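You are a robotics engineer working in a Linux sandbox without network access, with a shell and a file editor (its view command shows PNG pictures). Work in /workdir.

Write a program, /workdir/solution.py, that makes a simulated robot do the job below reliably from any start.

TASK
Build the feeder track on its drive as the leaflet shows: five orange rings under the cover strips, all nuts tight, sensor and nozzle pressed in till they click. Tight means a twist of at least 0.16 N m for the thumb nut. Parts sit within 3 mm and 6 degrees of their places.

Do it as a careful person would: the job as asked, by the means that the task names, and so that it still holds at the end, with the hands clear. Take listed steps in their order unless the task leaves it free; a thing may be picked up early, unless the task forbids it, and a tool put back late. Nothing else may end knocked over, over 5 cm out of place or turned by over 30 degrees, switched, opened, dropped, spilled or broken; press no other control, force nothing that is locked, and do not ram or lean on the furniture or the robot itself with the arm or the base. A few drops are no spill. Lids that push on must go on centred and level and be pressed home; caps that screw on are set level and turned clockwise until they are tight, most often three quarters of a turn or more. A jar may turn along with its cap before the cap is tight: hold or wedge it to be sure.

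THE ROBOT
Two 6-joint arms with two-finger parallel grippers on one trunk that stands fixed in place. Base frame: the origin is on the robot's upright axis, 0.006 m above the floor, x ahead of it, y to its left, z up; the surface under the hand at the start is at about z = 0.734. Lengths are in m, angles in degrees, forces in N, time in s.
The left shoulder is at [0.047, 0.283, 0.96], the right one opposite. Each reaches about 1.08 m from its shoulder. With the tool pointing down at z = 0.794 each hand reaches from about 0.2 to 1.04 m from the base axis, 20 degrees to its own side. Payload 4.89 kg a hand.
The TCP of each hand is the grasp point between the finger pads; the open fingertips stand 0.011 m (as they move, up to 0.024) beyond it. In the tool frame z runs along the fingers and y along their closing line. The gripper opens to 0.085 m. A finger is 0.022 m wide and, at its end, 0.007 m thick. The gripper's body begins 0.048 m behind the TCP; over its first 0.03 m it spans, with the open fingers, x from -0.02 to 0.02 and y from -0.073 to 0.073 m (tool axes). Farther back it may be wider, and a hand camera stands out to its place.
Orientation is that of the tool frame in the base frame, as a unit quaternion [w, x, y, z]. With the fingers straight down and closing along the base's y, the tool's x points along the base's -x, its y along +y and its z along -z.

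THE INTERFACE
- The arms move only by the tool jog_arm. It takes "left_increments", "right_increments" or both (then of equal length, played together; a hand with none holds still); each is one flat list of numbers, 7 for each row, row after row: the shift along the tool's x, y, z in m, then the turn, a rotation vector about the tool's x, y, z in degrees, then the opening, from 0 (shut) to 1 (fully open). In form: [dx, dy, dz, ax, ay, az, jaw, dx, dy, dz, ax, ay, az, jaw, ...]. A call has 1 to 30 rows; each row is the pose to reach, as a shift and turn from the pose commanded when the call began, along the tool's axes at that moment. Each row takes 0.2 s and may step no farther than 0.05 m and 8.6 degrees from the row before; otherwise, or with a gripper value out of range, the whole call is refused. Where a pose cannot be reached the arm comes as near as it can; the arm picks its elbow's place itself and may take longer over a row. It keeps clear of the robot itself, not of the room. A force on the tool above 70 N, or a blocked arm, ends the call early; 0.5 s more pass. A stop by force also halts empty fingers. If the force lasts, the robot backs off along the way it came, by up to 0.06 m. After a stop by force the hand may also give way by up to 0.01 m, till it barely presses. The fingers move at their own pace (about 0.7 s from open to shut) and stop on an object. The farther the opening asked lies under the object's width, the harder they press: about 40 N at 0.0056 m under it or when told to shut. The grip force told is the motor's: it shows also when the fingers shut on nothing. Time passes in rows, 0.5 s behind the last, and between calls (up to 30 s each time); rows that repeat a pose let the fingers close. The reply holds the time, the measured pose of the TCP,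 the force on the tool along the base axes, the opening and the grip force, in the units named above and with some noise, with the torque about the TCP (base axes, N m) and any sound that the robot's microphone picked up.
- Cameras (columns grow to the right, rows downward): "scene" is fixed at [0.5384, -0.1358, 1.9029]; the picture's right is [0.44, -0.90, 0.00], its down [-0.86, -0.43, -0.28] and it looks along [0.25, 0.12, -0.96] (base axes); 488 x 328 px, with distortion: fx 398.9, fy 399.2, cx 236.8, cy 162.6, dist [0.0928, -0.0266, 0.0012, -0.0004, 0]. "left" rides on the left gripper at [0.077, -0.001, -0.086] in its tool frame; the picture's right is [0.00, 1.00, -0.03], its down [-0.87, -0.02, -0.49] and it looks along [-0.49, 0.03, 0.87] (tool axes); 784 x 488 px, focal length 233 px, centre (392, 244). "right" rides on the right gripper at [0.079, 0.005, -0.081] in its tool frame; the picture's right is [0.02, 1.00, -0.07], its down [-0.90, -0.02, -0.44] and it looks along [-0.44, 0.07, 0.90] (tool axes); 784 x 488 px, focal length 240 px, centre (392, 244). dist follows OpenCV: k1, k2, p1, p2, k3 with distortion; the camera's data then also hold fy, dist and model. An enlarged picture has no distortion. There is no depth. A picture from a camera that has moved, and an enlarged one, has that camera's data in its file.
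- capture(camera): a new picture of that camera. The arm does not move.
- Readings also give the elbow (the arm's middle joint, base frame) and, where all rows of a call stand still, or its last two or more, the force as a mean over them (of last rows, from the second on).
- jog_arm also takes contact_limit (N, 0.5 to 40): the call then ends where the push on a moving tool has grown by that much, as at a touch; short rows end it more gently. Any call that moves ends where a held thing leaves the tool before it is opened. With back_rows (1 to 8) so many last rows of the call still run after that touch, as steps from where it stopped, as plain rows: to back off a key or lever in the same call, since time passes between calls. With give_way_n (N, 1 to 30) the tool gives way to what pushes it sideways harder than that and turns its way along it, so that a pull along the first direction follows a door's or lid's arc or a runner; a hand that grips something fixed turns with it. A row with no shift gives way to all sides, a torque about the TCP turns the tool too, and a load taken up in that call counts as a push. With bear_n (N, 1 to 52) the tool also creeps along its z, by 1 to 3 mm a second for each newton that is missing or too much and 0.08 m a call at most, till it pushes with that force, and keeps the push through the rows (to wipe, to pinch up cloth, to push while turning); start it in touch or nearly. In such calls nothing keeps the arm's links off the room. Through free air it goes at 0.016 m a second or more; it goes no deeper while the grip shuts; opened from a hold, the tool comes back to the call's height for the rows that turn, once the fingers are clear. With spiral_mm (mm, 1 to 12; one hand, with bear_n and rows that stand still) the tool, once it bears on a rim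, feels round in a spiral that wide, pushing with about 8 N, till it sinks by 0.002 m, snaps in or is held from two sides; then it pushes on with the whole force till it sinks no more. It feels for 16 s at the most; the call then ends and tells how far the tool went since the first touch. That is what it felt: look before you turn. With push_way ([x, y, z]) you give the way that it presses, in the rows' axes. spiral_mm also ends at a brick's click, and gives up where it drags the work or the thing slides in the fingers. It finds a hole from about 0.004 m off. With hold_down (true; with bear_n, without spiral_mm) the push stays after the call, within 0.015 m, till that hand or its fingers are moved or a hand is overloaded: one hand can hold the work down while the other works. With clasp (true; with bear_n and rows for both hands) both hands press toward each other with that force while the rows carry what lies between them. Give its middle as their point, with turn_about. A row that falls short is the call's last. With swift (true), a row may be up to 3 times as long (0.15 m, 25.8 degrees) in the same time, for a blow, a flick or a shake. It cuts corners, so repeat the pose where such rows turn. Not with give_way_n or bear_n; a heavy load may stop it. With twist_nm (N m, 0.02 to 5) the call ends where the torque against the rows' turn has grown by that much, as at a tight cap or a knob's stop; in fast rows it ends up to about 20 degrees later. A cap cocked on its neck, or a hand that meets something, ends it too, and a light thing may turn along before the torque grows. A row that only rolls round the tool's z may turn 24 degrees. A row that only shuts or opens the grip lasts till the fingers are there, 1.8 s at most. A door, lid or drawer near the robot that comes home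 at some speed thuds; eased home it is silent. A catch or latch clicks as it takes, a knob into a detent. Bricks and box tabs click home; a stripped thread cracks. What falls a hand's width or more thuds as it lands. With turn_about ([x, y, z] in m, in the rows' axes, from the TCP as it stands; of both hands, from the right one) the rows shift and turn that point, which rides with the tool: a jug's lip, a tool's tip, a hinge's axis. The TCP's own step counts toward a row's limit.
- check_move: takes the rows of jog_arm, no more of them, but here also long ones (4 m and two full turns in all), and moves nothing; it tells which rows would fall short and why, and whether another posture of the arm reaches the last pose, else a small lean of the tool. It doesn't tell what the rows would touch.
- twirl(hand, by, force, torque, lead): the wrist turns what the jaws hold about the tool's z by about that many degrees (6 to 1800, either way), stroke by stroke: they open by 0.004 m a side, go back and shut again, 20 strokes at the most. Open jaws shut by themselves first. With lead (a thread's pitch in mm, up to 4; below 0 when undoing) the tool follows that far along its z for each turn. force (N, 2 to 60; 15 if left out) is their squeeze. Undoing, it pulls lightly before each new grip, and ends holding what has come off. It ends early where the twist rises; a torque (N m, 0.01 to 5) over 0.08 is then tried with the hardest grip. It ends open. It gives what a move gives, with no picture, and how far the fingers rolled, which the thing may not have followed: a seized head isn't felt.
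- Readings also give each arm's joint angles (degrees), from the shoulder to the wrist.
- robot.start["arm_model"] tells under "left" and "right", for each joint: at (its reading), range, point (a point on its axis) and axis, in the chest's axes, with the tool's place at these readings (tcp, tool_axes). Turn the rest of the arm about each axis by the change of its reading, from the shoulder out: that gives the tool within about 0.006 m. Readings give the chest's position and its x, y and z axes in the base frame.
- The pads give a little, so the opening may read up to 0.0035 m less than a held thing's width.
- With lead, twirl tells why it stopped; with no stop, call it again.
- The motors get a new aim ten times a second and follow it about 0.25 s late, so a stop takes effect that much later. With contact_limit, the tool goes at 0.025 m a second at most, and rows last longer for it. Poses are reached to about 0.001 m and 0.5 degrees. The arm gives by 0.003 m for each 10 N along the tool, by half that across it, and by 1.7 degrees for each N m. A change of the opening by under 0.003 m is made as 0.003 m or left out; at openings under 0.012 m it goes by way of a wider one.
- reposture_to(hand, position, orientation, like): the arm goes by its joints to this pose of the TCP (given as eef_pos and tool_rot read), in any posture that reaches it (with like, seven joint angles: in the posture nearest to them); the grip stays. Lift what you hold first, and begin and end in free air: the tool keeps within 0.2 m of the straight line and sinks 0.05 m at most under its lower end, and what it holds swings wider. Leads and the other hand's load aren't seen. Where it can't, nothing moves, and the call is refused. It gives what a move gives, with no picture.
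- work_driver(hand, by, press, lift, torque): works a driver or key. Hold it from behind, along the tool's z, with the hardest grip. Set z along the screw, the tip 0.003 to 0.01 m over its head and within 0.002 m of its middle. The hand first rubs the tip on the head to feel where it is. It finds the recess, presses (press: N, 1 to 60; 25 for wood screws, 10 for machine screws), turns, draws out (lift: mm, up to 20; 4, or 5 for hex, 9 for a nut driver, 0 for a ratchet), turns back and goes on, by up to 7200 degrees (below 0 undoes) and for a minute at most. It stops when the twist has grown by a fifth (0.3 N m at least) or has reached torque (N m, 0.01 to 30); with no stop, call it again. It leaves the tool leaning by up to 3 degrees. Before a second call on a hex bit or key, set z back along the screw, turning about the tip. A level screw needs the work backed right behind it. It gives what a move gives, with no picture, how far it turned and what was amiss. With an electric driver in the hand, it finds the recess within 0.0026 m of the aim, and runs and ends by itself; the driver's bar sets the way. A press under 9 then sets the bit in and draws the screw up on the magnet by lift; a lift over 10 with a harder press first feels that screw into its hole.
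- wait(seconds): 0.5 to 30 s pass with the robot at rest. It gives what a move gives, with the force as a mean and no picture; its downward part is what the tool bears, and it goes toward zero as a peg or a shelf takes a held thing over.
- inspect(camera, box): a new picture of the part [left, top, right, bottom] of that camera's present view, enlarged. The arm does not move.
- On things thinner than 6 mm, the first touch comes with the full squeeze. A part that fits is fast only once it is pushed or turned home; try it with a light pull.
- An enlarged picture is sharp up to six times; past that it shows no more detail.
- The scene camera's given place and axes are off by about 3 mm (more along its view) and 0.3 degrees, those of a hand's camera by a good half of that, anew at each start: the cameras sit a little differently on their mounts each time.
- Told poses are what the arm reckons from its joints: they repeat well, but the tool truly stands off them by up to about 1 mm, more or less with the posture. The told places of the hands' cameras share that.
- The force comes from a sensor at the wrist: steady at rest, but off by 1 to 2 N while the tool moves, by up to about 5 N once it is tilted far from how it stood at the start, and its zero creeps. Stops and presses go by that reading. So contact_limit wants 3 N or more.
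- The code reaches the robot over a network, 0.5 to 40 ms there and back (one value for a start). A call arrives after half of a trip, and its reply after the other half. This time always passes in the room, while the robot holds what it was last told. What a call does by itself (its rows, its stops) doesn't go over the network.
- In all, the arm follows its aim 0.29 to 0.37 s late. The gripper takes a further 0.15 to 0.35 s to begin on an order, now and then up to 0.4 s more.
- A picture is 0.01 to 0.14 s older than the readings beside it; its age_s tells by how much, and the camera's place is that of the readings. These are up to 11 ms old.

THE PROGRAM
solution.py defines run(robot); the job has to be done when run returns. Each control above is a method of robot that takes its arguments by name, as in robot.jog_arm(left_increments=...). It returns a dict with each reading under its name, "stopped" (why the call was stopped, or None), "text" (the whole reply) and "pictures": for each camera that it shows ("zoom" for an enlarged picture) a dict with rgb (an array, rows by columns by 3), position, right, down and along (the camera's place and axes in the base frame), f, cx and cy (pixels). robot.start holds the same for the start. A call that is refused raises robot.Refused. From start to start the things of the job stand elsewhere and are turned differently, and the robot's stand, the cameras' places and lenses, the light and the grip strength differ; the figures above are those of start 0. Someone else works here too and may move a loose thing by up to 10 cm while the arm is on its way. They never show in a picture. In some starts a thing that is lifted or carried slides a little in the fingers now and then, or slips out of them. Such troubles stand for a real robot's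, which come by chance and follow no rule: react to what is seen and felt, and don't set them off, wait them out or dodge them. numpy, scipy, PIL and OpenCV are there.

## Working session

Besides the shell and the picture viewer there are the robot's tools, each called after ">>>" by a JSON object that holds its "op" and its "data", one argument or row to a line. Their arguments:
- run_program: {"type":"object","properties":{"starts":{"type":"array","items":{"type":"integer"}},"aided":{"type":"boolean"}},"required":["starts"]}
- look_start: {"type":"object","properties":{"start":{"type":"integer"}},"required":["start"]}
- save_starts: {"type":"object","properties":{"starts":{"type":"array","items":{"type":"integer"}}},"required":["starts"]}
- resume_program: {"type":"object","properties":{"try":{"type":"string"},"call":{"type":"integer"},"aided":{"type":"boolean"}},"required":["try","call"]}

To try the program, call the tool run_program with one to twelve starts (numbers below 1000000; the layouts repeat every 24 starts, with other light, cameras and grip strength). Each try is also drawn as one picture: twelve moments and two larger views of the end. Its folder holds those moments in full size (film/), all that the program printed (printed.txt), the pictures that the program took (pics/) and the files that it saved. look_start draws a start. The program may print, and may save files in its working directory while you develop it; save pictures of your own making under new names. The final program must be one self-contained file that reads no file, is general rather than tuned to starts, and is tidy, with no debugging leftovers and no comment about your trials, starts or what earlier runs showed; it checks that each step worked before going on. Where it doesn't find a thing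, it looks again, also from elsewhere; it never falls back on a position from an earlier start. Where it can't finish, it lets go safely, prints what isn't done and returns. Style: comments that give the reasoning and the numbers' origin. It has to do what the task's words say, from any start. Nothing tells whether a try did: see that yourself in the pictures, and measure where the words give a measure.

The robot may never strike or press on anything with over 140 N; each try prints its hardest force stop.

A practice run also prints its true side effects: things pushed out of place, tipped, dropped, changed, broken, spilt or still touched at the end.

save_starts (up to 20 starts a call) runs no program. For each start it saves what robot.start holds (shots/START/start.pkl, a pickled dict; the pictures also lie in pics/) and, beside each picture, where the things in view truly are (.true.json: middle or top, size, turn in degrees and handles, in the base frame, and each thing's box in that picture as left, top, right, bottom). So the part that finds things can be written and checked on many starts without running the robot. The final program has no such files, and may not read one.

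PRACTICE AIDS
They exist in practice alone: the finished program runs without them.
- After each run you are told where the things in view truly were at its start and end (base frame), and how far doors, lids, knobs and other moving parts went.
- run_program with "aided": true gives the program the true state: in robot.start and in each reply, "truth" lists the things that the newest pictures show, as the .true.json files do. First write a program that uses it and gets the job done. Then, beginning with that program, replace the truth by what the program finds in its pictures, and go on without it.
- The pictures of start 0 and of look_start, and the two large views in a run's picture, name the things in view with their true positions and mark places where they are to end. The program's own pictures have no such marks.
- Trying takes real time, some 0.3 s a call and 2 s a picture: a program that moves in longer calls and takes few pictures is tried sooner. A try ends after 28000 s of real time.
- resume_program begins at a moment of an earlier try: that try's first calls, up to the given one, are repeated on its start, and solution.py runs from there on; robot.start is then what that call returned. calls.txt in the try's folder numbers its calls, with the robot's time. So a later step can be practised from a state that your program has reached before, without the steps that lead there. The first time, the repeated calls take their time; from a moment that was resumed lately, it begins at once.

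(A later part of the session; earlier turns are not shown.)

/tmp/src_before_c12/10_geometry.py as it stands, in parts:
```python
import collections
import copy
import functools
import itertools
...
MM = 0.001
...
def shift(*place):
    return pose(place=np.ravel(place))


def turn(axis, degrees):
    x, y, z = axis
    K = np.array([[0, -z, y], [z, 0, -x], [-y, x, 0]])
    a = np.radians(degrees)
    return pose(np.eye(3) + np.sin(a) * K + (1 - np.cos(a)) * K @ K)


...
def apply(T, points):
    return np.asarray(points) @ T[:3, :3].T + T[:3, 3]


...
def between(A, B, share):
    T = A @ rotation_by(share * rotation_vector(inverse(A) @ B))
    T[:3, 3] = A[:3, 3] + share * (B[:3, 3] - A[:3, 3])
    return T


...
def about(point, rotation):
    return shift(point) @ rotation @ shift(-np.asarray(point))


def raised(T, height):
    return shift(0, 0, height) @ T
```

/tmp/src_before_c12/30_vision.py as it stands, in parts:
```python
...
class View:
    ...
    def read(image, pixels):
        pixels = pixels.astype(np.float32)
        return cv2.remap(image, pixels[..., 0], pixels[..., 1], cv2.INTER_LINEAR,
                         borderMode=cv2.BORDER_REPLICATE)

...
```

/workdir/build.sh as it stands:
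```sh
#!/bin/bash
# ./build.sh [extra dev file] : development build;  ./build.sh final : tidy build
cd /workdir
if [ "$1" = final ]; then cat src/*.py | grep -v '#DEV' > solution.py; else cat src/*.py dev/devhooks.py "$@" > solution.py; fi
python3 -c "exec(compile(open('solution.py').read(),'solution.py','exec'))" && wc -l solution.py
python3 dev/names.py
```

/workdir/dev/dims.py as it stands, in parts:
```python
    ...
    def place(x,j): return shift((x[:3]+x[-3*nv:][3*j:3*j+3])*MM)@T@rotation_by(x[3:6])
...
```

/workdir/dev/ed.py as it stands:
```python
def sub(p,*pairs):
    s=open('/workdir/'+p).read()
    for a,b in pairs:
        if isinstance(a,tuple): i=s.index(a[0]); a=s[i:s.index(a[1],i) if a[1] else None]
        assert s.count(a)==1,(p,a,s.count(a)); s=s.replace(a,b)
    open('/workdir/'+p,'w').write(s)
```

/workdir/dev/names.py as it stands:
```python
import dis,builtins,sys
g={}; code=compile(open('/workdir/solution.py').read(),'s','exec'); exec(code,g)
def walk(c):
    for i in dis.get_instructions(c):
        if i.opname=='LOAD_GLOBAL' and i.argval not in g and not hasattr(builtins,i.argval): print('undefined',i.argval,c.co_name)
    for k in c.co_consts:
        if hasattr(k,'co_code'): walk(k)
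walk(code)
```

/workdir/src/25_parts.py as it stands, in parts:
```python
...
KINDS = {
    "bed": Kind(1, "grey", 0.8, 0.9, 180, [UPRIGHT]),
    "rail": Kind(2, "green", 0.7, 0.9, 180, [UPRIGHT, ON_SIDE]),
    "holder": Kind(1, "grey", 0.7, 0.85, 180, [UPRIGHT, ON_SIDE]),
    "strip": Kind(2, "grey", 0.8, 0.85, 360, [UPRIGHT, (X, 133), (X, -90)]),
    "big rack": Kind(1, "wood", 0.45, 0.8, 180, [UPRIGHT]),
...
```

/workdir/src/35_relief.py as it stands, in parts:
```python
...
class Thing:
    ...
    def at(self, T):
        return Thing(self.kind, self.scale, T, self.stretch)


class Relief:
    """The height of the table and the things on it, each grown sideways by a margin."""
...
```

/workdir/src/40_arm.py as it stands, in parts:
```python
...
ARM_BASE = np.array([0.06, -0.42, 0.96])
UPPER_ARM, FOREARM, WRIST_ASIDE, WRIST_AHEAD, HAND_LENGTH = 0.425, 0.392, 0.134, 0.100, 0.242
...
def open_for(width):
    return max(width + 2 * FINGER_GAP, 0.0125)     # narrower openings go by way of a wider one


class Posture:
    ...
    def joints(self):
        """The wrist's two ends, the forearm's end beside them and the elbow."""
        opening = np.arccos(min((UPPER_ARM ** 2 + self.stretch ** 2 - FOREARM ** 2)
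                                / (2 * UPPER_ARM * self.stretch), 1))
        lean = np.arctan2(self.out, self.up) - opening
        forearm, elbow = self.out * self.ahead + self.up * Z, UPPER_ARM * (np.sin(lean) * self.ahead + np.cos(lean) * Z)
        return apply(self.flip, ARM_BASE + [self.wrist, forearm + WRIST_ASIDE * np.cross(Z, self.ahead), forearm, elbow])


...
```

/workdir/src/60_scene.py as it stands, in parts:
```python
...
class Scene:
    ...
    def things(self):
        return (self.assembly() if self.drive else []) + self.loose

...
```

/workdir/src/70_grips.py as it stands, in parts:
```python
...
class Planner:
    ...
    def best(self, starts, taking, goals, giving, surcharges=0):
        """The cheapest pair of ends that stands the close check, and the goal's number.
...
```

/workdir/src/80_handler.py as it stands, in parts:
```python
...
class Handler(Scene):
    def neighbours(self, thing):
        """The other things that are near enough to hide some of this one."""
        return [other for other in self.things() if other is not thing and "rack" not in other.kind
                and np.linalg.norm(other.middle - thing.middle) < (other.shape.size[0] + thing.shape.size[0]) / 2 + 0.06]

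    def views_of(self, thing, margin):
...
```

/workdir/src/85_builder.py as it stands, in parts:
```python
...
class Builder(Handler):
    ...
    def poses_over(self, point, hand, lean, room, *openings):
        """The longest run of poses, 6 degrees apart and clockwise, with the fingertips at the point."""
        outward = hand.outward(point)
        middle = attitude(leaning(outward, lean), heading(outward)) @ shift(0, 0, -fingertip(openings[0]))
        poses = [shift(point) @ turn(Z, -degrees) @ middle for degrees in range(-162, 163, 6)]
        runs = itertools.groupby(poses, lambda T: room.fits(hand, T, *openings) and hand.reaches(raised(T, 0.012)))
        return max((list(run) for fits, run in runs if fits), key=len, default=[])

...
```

```bash
cd /workdir && cat src/50_survey.py | grep -v '#DEV'; cat src/*.py | grep -v '#DEV' | awk 'length>120{print length": "$0}'
```

```text
# ----------------------------------------------------------------------------------------------
# Finding things. Pictures laid onto a level chart give likely places; there each way a thing can
# lie is tried against the pictures' edges, and the best is fitted.
# ----------------------------------------------------------------------------------------------

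TABLE_GUESSES = (0.722, 0.734, 0.746)      # the task's figure, and a good centimetre either way
SCALES = (0.93, 0.965, 1.0, 1.035, 1.07)
RACK_SCALES = (0.86, 0.895, *SCALES, 1.105, 1.14)      # the racks vary by themselves as well
# Small parts from above, in mm: their radius, that of their hole, and the height of what shows.
PATCHES = {"ring": (16, 11, 5), "nut": (11, 0, 13), "air": (14, 0, 22), "stop": (14, 0, 22)}


def colour_steps(tones):
    """Colour steps as complex numbers: their clarity (0..1) and twice their direction."""
    doubled = np.square((cv2.Sobel(tones, -1, 1, 0) + 1j * cv2.Sobel(tones, -1, 0, 1)) / 8).sum(-1)
    size = np.sqrt(np.abs(doubled))
    crest = np.maximum(size - 0.7 * cv2.GaussianBlur(size, (0, 0), 1.5) - 1, 0)     # no soft shadows
    return crest / (crest + CLEAR_EDGE / 2) * doubled / (np.abs(doubled) + 1e-6)


def steps_toward(steps, degrees):
    turned = steps * np.exp(-2j * np.radians(degrees))
    return np.float32(np.maximum(turned.real - 0.7 * np.abs(turned.imag), 0))


def strongest(places, count):
    """The best of (score, x, y, heading, ...) without their near twins."""
    kept = []
    for place in sorted(places, reverse=True):
        if len(kept) < count and all(np.hypot(place[1] - x, place[2] - y) > 0.012
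                                     or abs(wrap(2 * (place[3] - a))) > 24 for _, x, y, a, *_ in kept):
            kept.append(place)
    return kept


class Chart:
    """A level grid over the work area, onto which pictures are laid."""

    def __init__(self, views, low=(0.31, -1.05), high=(1.30, 1.05), cell=2 * MM):
        self.views, self.low, self.cell, self.kept = views, np.array(low), cell, {}
        self.cells = np.stack(np.meshgrid(*map(np.arange, low, high, [cell] * 2)), -1)

    def points(self, z):
        return np.dstack([self.cells, np.full(self.cells.shape[:2], z)])

    def mean(self, z, image_of, treat=lambda laid: laid):
        """The views' mean at height z; what lies straight under a camera counts most."""
        points = self.points(z)
        total, weights = np.zeros(points.shape[:2], np.complex64), np.full(points.shape[:2], 0.02)
        for view in self.views:
            rows, columns = np.nonzero(view.shows(view.project(points[::8, ::8])))
            if len(rows):
                part = tuple(slice(max(8 * at.min() - 8, 0), 8 * at.max() + 8) for at in (rows, columns))
                pixels, height = view.project(points[part]), view.eye[2] - z
                blurred = cv2.GaussianBlur(image_of(view), (0, 0), 0.4 * self.cell * view.f / height)
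                weight = (height ** 2 / np.square(points[part] - view.eye).sum(-1)) ** 4
                weight *= cv2.erode(np.uint8(view.shows(pixels)), None)
                total[part] += weight * treat(view.read(blurred, pixels))
                weights[part] += weight
        return total / weights

    def edges(self, z):
        """Colour steps that truly lie at height z add up; others fade."""
        level = round(z / (2 * MM))
        if level not in self.kept:
            self.kept[level] = np.complex64(self.mean(z, lambda view: view.tone, colour_steps))
        return self.kept[level]

    def shade(self, z, colour):
        return np.float32(self.mean(z, lambda view: view.shade(colour)).real)

    def peaks(self, score, allowed):
        """Places (score, x, y, heading) where a score is higher than all round them."""
        peaks = allowed & (score > 0.07) & (score == cv2.dilate(score, np.ones((7, 7), np.uint8)))
        return [(s, x, y, 0) for s, (x, y) in zip(score[peaks], self.cells[peaks])]

    def stencil(self, radius):
        n = int(radius / self.cell)
        y, x = np.mgrid[-n:n + 1, -n:n + 1] * self.cell
        return x, y, np.hypot(x, y)

    def patches(self, shade, radius, hole):
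        """For each cell, how well a round patch there stands out from its ground."""
        x, y, r = self.stencil(1.6 * radius)
        patch = (r <= radius) & (r >= hole)
        # Against the likest half of its ground, so that the rim of a large area does not count.
        halves = [(r <= 1.6 * radius) & ~patch & (side > 0) for side in (x, -x, y, -y)]
        inside, *grounds = (cv2.filter2D(shade, -1, part / part.sum()) for part in [patch] + halves)
        return inside - np.max(grounds, 0)

    def circles(self, edges, *radii):
        """For each cell, how clearly edges run round it at these radii."""
        x, y, r = self.stencil(max(radii) + self.cell)
        weights = sum(np.maximum(1 - abs(r - radius) / self.cell, 0) for radius in radii)
        kernel = weights / weights.sum() * np.exp(2j * np.arctan2(y, x))
        return sum(cv2.filter2D(part(edges).copy(), -1, part(kernel).copy()) for part in (np.real, np.imag))

    def scan(self, edges, shade, headings, rate):
        """Places (score, x, y, heading) where rate(edges along, edges across, shade) is highest."""
        places = []
        left, top, columns, rows = cv2.boundingRect(View.grown(np.uint8(shade > 0.4), 20))
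        edges, shade = (image[top:top + rows, left:left + columns] for image in (edges, shade))
        low = self.low + self.cell * np.array([left, top])
        for degrees in headings if rows else ():
            R = turn(Z, -degrees)[:2, :2]
            corners = np.array([[0, 0], [columns, 0], [0, rows], [columns, rows]]) @ R.T
            images = steps_toward(edges, degrees + 90), steps_toward(edges, degrees), shade
            score = rate(*(cv2.warpAffine(image, np.c_[R, -corners.min(0)], np.int32(np.ptp(corners, axis=0)))
                           for image in images))
            for _ in range(3):
                _, best, _, at = cv2.minMaxLoc(score)
                cv2.circle(score, at, 6, 0, -1)
                places.append((best, *(low + self.cell * (at + corners.min(0)) @ R), degrees))
        return places

    def rectangles(self, edges, shade, length, width, headings=range(0, 180, 2)):
        a, b = round(length / self.cell / 2), round(width / self.cell / 2)

        def rate(along, across, inside):
            sides = cv2.dilate(cv2.blur(along, (2 * a + 1, 1)), np.ones((2, 1), np.uint8)) + 0.02
            ends = cv2.dilate(cv2.blur(across, (1, 2 * b - 1)), np.ones((1, 3), np.uint8)) + 0.1
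            return (np.roll(sides, b, 0) * np.roll(sides, -b, 0) * np.roll(ends, a, 1)
                    * np.roll(ends, -a, 1) * cv2.blur(inside, (2 * a - 1, 2 * b - 1)) ** 2)

        return self.scan(edges, shade, headings, rate)

    def border(self, edges, shade, length, headings):
        """The pose of the best straight edge that has the shade on its left (+y) and not on its right."""
        n = round(length / self.cell)

        def rate(along, _, inside):
            band = cv2.blur(inside, (n, 15))
            return cv2.blur(along, (n, 1)) * np.roll(band, -8, 0) * (1.2 - np.roll(band, 8, 0))

        _, x, y, degrees = max(self.scan(edges, shade, headings, rate))
        return shift(x, y, 0) @ turn(Z, degrees)


def best_views(views, point, count):
    """The views that show a point most steeply."""
    showing = [view for view in views if view.shows(view.project(point), 15)]
    return sorted(showing, key=lambda view: angle(view.eye - point, Z))[:count]


def resized(thing, views, reaches, sigmas, size_sigma, others=()):
    """The thing with its pose and its size fitted."""
    T = fit(thing.shape, thing.T, views, reaches, sigmas, blockers=others, size_sigma=size_sigma)
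    grown = np.linalg.norm(T[:3, 0])
    return Thing(thing.kind, round(thing.scale * grown, 4), pose(T[:3, :3] / grown, T[:3, 3]))


def trimmed(rack, views):
    """The rack with each end moved to where it clearly shows: its length varies apart from its width."""
    def moved(end, by):
        return Thing(rack.kind, rack.scale, rack.T @ shift(end * by / 2), rack.stretch * (1 + by / rack.shape.size[0]))

    def merit(end, by):
        other = moved(end, by)
        return edge_score(other.shape, other.T, near, 1) - 0.7 * abs(by)

    for end in (-X, X):
        near = best_views(views, apply(rack.T, end * rack.shape.high), 3)
        rack = moved(end, max(grid(30, 0, 0)[:, 0], key=lambda by: merit(end, by)))
    return rack


def find_drive(views):
    """The drive and its edge score: by its base plate's outline first, then by all its edges."""
    chart, tried = Chart(views), []
    for table in TABLE_GUESSES:
        edges, grey = chart.edges(table + 0.007), chart.shade(table + 0.007, "grey")
        for scale in SCALES:
            outlines = chart.rectangles(edges, grey, *kit_shape("drive", scale).size[:2], range(-146, -33, 2))
            for _, x, y, degrees in strongest(outlines, 2):
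                drive = Thing("drive", scale, shift(x, y, table + DRIVE_HEIGHT * scale * MM) @ turn(Z, degrees))
                near = best_views(views, drive.middle, 6)
                drive = resized(drive, near, (5, 4, 3, 2, 1.5, 1), (5, 5, 8, 0.01, 0.01, 3), 3)
                tried.append((edge_score(drive.shape, drive.T, near, 1), drive))
    return max(tried, key=lambda pair: pair[0])


def find_leaflet(chart, table, allowed, headings):
    """The leaflet, by the white margin along its foot, which is about 420 mm long."""
    pale = chart.shade(table, "pale") * allowed
    foot = chart.border(chart.edges(table), pale, 0.42, headings)
    xs = np.arange(-0.28, 0.28, chart.cell)
    cells = (apply(foot, np.outer(xs, X) + 0.004 * Y)[:, :2] - chart.low) / chart.cell
    whiteness = np.cumsum(View.read(pale, cells[None])[0] - 0.4)
    left, right = xs[whiteness[xs < -0.16].argmin()], xs[xs > 0.16][whiteness[xs > 0.16].argmax()]
    left, right = min(left, right - 0.39), max(right, left + 0.39)      # glare may hide either end
    return Thing("leaflet", round((right - left) / 0.42, 3), foot @ shift((left + right) / 2, 0, table))


def likeness(thing, views, tolerance, others=()):
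    """How well a thing matches the pictures (0..1), by its edges and its colour."""
    def share(colour, points):
        shades = [view.shade(colour, view.silhouette(points) > view.hidden) for view in views]
        return sum(map(np.sum, shades)) / (sum(map(len, shades)) + 1)

    kind, outlines = KINDS[thing.kind], thing.outlines
    coloured = min(share(kind.colour, outlines) / kind.share, 1)
    if thing.kind == "nozzle":      # its blue cap tells it from a nut, and its top from its foot
        coloured = min(share("brass", outlines[:3]) / kind.share, 0.5 + 5 * share("blue", outlines[3:]), 1)
    return edge_score(thing.shape, thing.T, views, tolerance, others) * coloured


def resting(kind, scale, rotation, place):
    """A thing turned so, with its centroid over the place and its lowest point at that height."""
    shape = kit_shape(kind, scale)
    foot = [*apply(rotation, shape.centroid)[:2], apply(rotation, shape.corners)[:, 2].min()]
    return Thing(kind, scale, shift(np.subtract(place, foot)) @ rotation)


def ways_to_lie(kind, scale, place, headings):
    for axis, degrees in KINDS[kind].lies:
        alike = KINDS[kind].period if degrees % 180 == 0 else 360
        for yaw in sorted({h % alike if alike else 0 for h in headings}):
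            yield resting(kind, scale, turn(Z, yaw) @ turn(axis, degrees), place)


def ways_to_lean(thing, floor):
    """The thing tilted every way about its middle, as where it has fallen against something."""
    if thing.shape.is_long:
        turns = [turn(Z, heading(thing.T[:3, 0]) + yaw) @ turn(Y, pitch) @ turn(X, roll)
                 for yaw in range(0, KINDS[thing.kind].period, 180)
                 for pitch in range(-30, 31, 5) for roll in range(-90, 270 if thing.kind == "strip" else 90, 20)]
    else:
        turns = [turn(Z, yaw) @ turn(X, tilt) @ turn(Z, spin) for tilt in range(0, 181, 15)
                 for yaw in np.linspace(0, 360, 1 + int(20 * np.sin(np.radians(tilt))), False)
                 for spin in range(0, KINDS[thing.kind].period or 1, 20)]
    tilted = [thing.at(shift(thing.middle) @ R @ shift(-thing.shape.middle)) for R in turns]
    return [way.at(raised(way.T, max(floor - way.corners[:, 2].min(), 0))) for way in tilted]


def grid(x, y, z):
    """Offsets of up to so many mm along each axis, 1.5 mm apart (3 mm in height)."""
    steps = [step * np.arange(-(span // step), span // step + 1) for span, step in zip((x, y, z), (1.5, 1.5, 3))]
    return np.array(list(itertools.product(*steps))) * MM


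def recognise(guesses, views, offsets, others=(), tolerance=1.0, tilt=2):
    """Shifts each guess to where it suits the pictures, fits the best few; gives (likeness, thing)."""
    guesses = list(guesses)
    corners = np.vstack([guess.corners for guess in guesses])
    corners = np.array(list(itertools.product(*zip(corners.min(0) + offsets.min(0), corners.max(0) + offsets.max(0)))))
    finders, ranked = [view.step_finder(corners) for view in views], []
    for guess in guesses:
        found, count = np.zeros(len(offsets)), 5
        for view, clarity in zip(views, finders):
            points, _, normals = (a[::3] for a in edges_in(view, guess.shape, guess.T, others))
            found += clarity(points + offsets[:, None], normals).sum(1)
            count += len(points)
        ranked.append((found.max() / count + 0.01 * guess.T[2, 2], guess.at(shift(offsets[found.argmax()]) @ guess.T)))
    fitted, reaches = [], (3, 2, 1.5, 1, tolerance, tolerance)
    for _, guess in sorted(ranked, key=lambda pair: -pair[0])[:4]:
        if "rack" in guess.kind:
            guess = resized(guess, views, (5, 4) + reaches, (5, 5, 0.3, 0.01, 0.01, 3), 3, others)
        else:
            guess = guess.at(fit(guess.shape, guess.T, views, reaches, (5, 5, 3, tilt, tilt, 15), blockers=others))
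        fitted.append((likeness(guess, views, tolerance, others), guess))
    # From above some things look the same either way up; in doubt they count as upright.
    return max(fitted, key=lambda pair: pair[0] + 0.015 * pair[1].T[2, 2])


def overlap(a, b):
    """Whether two things would fill the same room."""
    def inside(a, b):
        core = a.shape.centroid + 0.6 * (a.shape.skin - a.shape.centroid)
        points = apply(inverse(b.T) @ a.T, core)
        slack = 3 * MM if a.shape.is_long == b.shape.is_long and a.kind != "ring" else 0
        return np.mean(np.min([solid.depth(points) for solid in b.shape.solids], 0) < slack)
    return max(inside(a, b), inside(b, a)) > 0.25


def likely_places(kind, scale, chart, floors, allowed):
    """Places (score, x, y, heading, floor, scale) where a thing of this kind may lie."""
    colour, count = KINDS[kind].colour, KINDS[kind].count
    if not kit_shape(kind, scale).is_long:
        radius, hole, z = np.multiply(PATCHES.get(kind, (9, 0, 8)), scale * MM)
        floor = np.mean(floors)
        scores = [(chart.patches(chart.shade(floor + z, colour), radius, hole), floor)]
        if kind == "ring":      # in glare it has much the colour of its rack, but its outline shows
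            scores = [(chart.circles(chart.edges(floors[-1] + z), radius, hole), floors[-1])] + scores
        return [(*place, floor, scale) for score, floor in scores
                for place in strongest(chart.peaks(score, allowed), 8 + 3 * count)]
    places = []
    for lie in KINDS[kind].lies:
        found = []
        for floor in floors:
            slab = resting(kind, scale, turn(*lie), (0, 0, floor)).outlines[0]
            edges, shade = chart.edges(slab[:, 2].max()), chart.shade(slab[:, 2].max(), colour) * allowed
            for size in RACK_SCALES if "rack" in kind else [scale]:
                length, width, _ = np.ptp(slab, axis=0) * size / scale
                found += [(*place, floor, size) for place in chart.rectangles(edges, shade, length, width)]
        places += strongest(found, (6 if lie is UPRIGHT else 1) + 2 * count)
    return places


def find_things(kind, count, scale, chart, floors, allowed, known, phantoms):
    """The best (likeness, thing) of a kind, so many at most, that keep clear of the known things
    and are none of the phantoms, which a closer look has shown to be false."""
    matches, chosen = [], []
    is_long = kit_shape(kind, scale).is_long
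    offsets = grid(3, 3, 6) if is_long else grid(9, 9, 9) if kind in PATCHES else grid(18, 18, 9)
    for _, x, y, degrees, floor, size in likely_places(kind, scale, chart, floors, allowed):
        place = np.array([x, y, floor])
        near = best_views(chart.views, place, 3)
        if not near:
            continue
        guesses = ways_to_lie(kind, size, place, [degrees, degrees + 180] if is_long else range(0, 360, 15))
        hiding = [t for t in known if ("drive" in t.kind or "rack" in kind or t.kind == "bed")
                  and np.linalg.norm(t.middle - place) < 0.18]
        score, thing = recognise(guesses, near, offsets, hiding)
        if "rack" in kind:
            thing = trimmed(thing, chart.views)
            score = likeness(thing, near, 1, hiding)
        if all(t.kind != kind or np.linalg.norm(t.middle - thing.middle) > 5 * MM for t in phantoms):
            matches.append((score / KINDS[kind].likeness, thing))
        chosen = []
        for score, thing in sorted(matches, key=lambda pair: -pair[0]):
            others = [t for t in known if "rack" not in t.kind + kind] + [t for _, t in chosen]
            if len(chosen) < count and not any(overlap(thing, t) for t in others):
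                chosen.append((score, thing))
        if len(chosen) == count and chosen[-1][0] > 0.92:
            break
    return chosen
121:         return apply(self.flip, ARM_BASE + [self.wrist, forearm + WRIST_ASIDE * np.cross(Z, self.ahead), forearm, elbow])
121:         ways = [(lie, height, 0) for lie in KINDS[part.kind].lies for height in ((0, 6) if part.kind == "bed" else (0,))]
121:                 and np.linalg.norm(other.middle - thing.middle) < (other.shape.size[0] + thing.shape.size[0]) / 2 + 0.06]
122:             path = [shift(share * (by + 4 * MM * way)) @ raised(start, low + 1.5 * MM) for share in np.linspace(0, 1, 15)]
121:             lane = Relief(self.table, [part.at(between(part.T, goal, share)) for share in np.linspace(0.2, 1, 9)], 0.013)
132:         options = [(self.poses_over(apply(seat, Z * (4.5 + 0.1 * lean) * MM), hand, lean, room, width, open_for(width)), hand, lean)
121:         slow = [about(seat[:3, 3], turn(Z, -degrees)) @ rows[0] for degrees in range(0, min(6 * len(stroke) - 6, 56), 2)]
121:             elif step.kind == "ring" and aside < 3 * MM and above < 6 * MM and degrees >= 5 and told["pressed flat"] < 2:
```

```bash
cd /workdir && cat > /tmp/e.py <<'E'
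exec(open('/workdir/dev/ed.py').read())
sub('src/10_geometry.py',
('''import collections
import copy
''','''"""Builds the feeder track on its drive, in the order of the leaflet.

The hand cameras first survey the table: the drive, the racks and every part are found by fitting
the edges of their shapes to the pictures. Each step then runs in a loop: look at the part closely,
do what comes next for it (free it, grip it anew, mount it, tighten it or press it in), and look
again, until it is seen in its place. So a part that slips, drops or has been moved is simply found
and taken again. After each step, the earlier parts that still lie open are checked once more.
"""

import collections
import copy
'''))
sub('src/40_arm.py',
('''        forearm, elbow = self.out * self.ahead + self.up * Z, UPPER_ARM * (np.sin(lean) * self.ahead + np.cos(lean) * Z)
        return apply(self.flip, ARM_BASE + [self.wrist, forearm + WRIST_ASIDE * np.cross(Z, self.ahead), forearm, elbow])
''','''        elbow = UPPER_ARM * (np.sin(lean) * self.ahead + np.cos(lean) * Z)
        forearm, aside = self.out * self.ahead + self.up * Z, WRIST_ASIDE * np.cross(Z, self.ahead)
        return apply(self.flip, ARM_BASE + [self.wrist, forearm + aside, forearm, elbow])
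'''))
sub('src/60_scene.py',
('''        ways = [(lie, height, 0) for lie in KINDS[part.kind].lies for height in ((0, 6) if part.kind == "bed" else (0,))]
''','''        heights = (0, 6) if part.kind == "bed" else (0,)    # the fingertips may stand out under the bed
        ways = [(lie, height, 0) for lie in KINDS[part.kind].lies for height in heights]
'''))
sub('src/80_handler.py',
('''        return [other for other in self.things() if other is not thing and "rack" not in other.kind
                and np.linalg.norm(other.middle - thing.middle) < (other.shape.size[0] + thing.shape.size[0]) / 2 + 0.06]
''','''        reach = thing.shape.size[0] / 2 + 0.06
        return [other for other in self.things() if other is not thing and "rack" not in other.kind
                and np.linalg.norm(other.middle - thing.middle) < reach + other.shape.size[0] / 2]
'''),
('''            path = [shift(share * (by + 4 * MM * way)) @ raised(start, low + 1.5 * MM) for share in np.linspace(0, 1, 15)]
''','''            path = [shift(gone) @ raised(start, low + 1.5 * MM) for gone in np.linspace(0, by + 4 * MM * way, 15)]
'''),
('''            lane = Relief(self.table, [part.at(between(part.T, goal, share)) for share in np.linspace(0.2, 1, 9)], 0.013)
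''','''            passed = [part.at(between(part.T, goal, share)) for share in np.linspace(0.2, 1, 9)]
            lane = Relief(self.table, passed, 0.013)
'''))
sub('src/85_builder.py',
('''        options = [(self.poses_over(apply(seat, Z * (4.5 + 0.1 * lean) * MM), hand, lean, room, width, open_for(width)), hand, lean)
                   for lean in (0, 8, 14, 20, 28) for hand in self.hands]
''','''        tips = {lean: apply(seat, Z * (4.5 + 0.1 * lean) * MM) for lean in (0, 8, 14, 20, 28)}
        options = [(self.poses_over(tips[lean], hand, lean, room, width, open_for(width)), hand, lean)
                   for lean in tips for hand in self.hands]
'''),
('''        slow = [about(seat[:3, 3], turn(Z, -degrees)) @ rows[0] for degrees in range(0, min(6 * len(stroke) - 6, 56), 2)]
''','''        slow = [about(seat[:3, 3], turn(Z, -degrees)) @ rows[0]
                for degrees in range(0, min(6 * len(stroke) - 6, 56), 2)]
'''),
('''            elif step.kind == "ring" and aside < 3 * MM and above < 6 * MM and degrees >= 5 and told["pressed flat"] < 2:
''','''            elif (step.kind == "ring" and aside < 3 * MM and above < 6 * MM and degrees >= 5
                  and told["pressed flat"] < 2):
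'''))
E
python /tmp/e.py; cat src/*.py | grep -v '#DEV' | awk 'length>120{print length": "$0}'
cat > /tmp/l.py <<'E'
import cv2,numpy as np,glob
out=[]
for s in range(108,120):
    d=glob.glob(f'/workdir/runs/04[234]_start{s}')[0]; best=None
    for f in sorted(glob.glob(d+'/film/*.png')):
        im=cv2.imread(f); g=im.min(2); m=np.uint8(g>0.8*np.percentile(g,99.5))
        m=cv2.morphologyEx(m,cv2.MORPH_CLOSE,np.ones((5,5),np.uint8))
        for c in cv2.findContours(m,cv2.RETR_EXTERNAL,cv2.CHAIN_APPROX_SIMPLE)[0]:
            x,y,w,h=cv2.boundingRect(c); e=cv2.Canny(im[y:y+h,x:x+w],80,160); mm=np.zeros_like(m); cv2.fillPoly(mm,[c],1); sc=(e>0)[mm[y:y+h,x:x+w]>0].sum()
            if best is None or sc>best[0]: best=(sc,im[y:y+h,x:x+w])
    k=360/max(best[1].shape[:2]); t=cv2.resize(best[1],None,fx=k,fy=k,interpolation=cv2.INTER_CUBIC); o=np.zeros((362,362,3),np.uint8); o[:t.shape[0],:t.shape[1]]=t; out.append(o)
cv2.imwrite('/tmp/a.png',np.vstack([np.hstack(out[i:i+4]) for i in (0,4,8)]))
E
python /tmp/l.py
```

```text
(no output)
```

View /tmp/a.png

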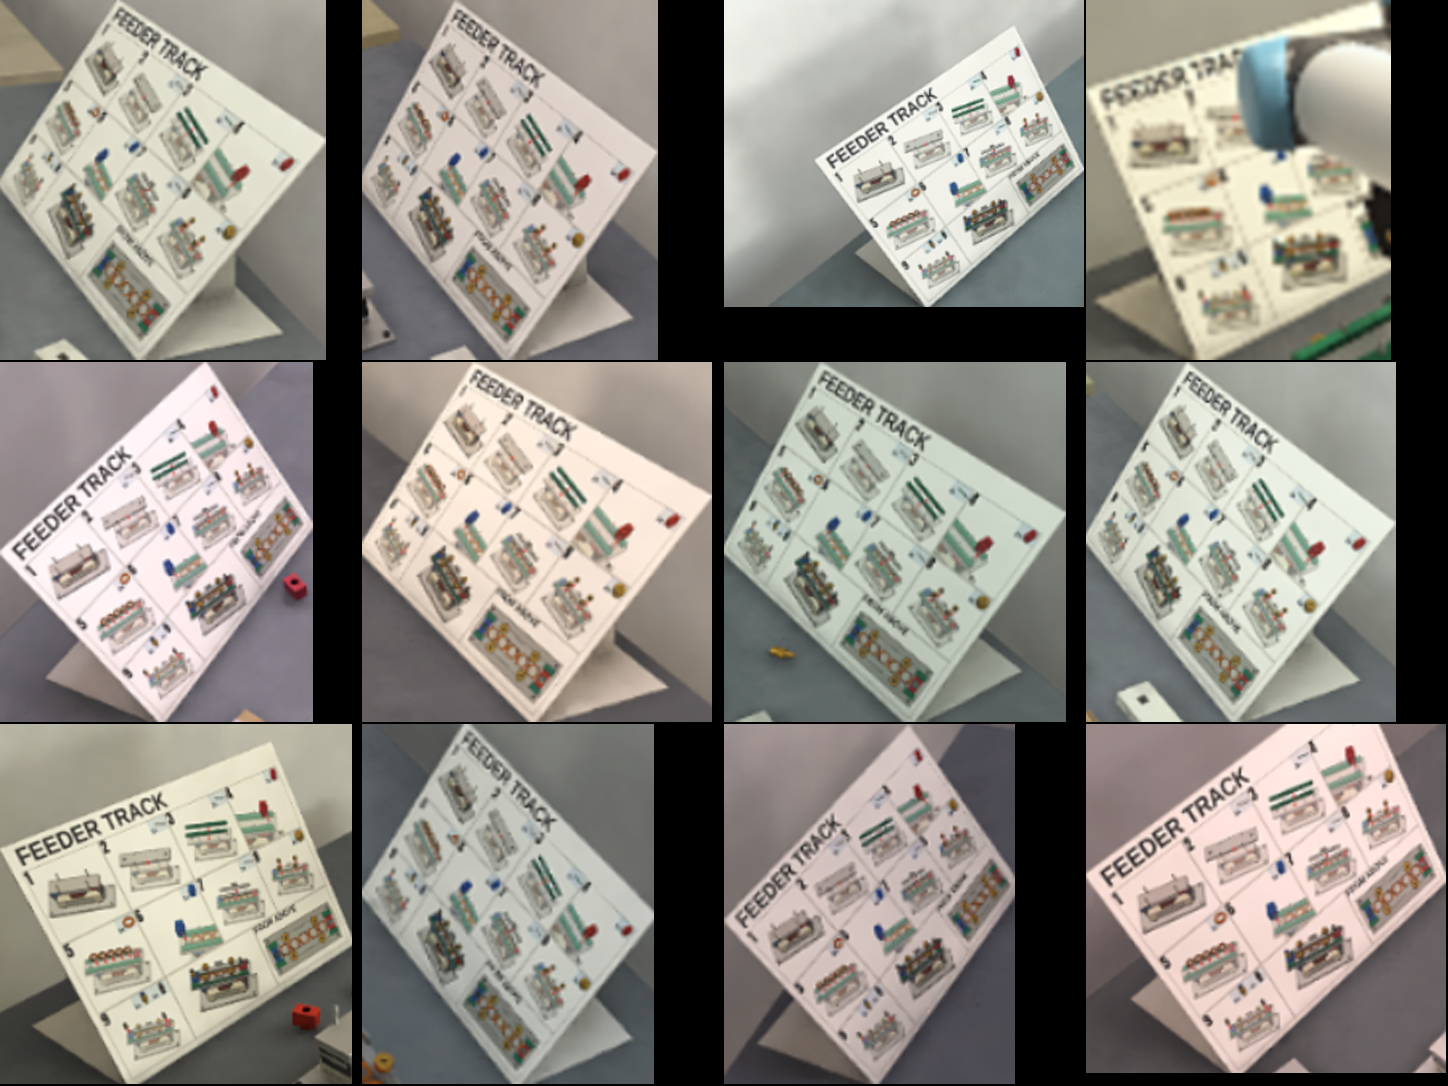

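```bash
cd /workdir && ./build.sh dev/t_run.py dev/guard.py && cat dev/guard.py dev/t_run.py; df -h /workdir | tail -1
```

```text
2560 solution.py

_run = run
def run(robot):
    try: _run(Spy(robot)); log("END")
    except Exception:
        import traceback; log(traceback.format_exc()); print("CRASH")

_advance = Builder.advance
def _adv(self, *a):
    dev_save(self); return _advance(self, *a)
Builder.advance = _adv
_bring = Builder.bring_out_next
def _brg(self):
    dev_save(self); return _bring(self)
Builder.bring_out_next = _brg
/dev/vda        252G   16G   67G  19% /
```

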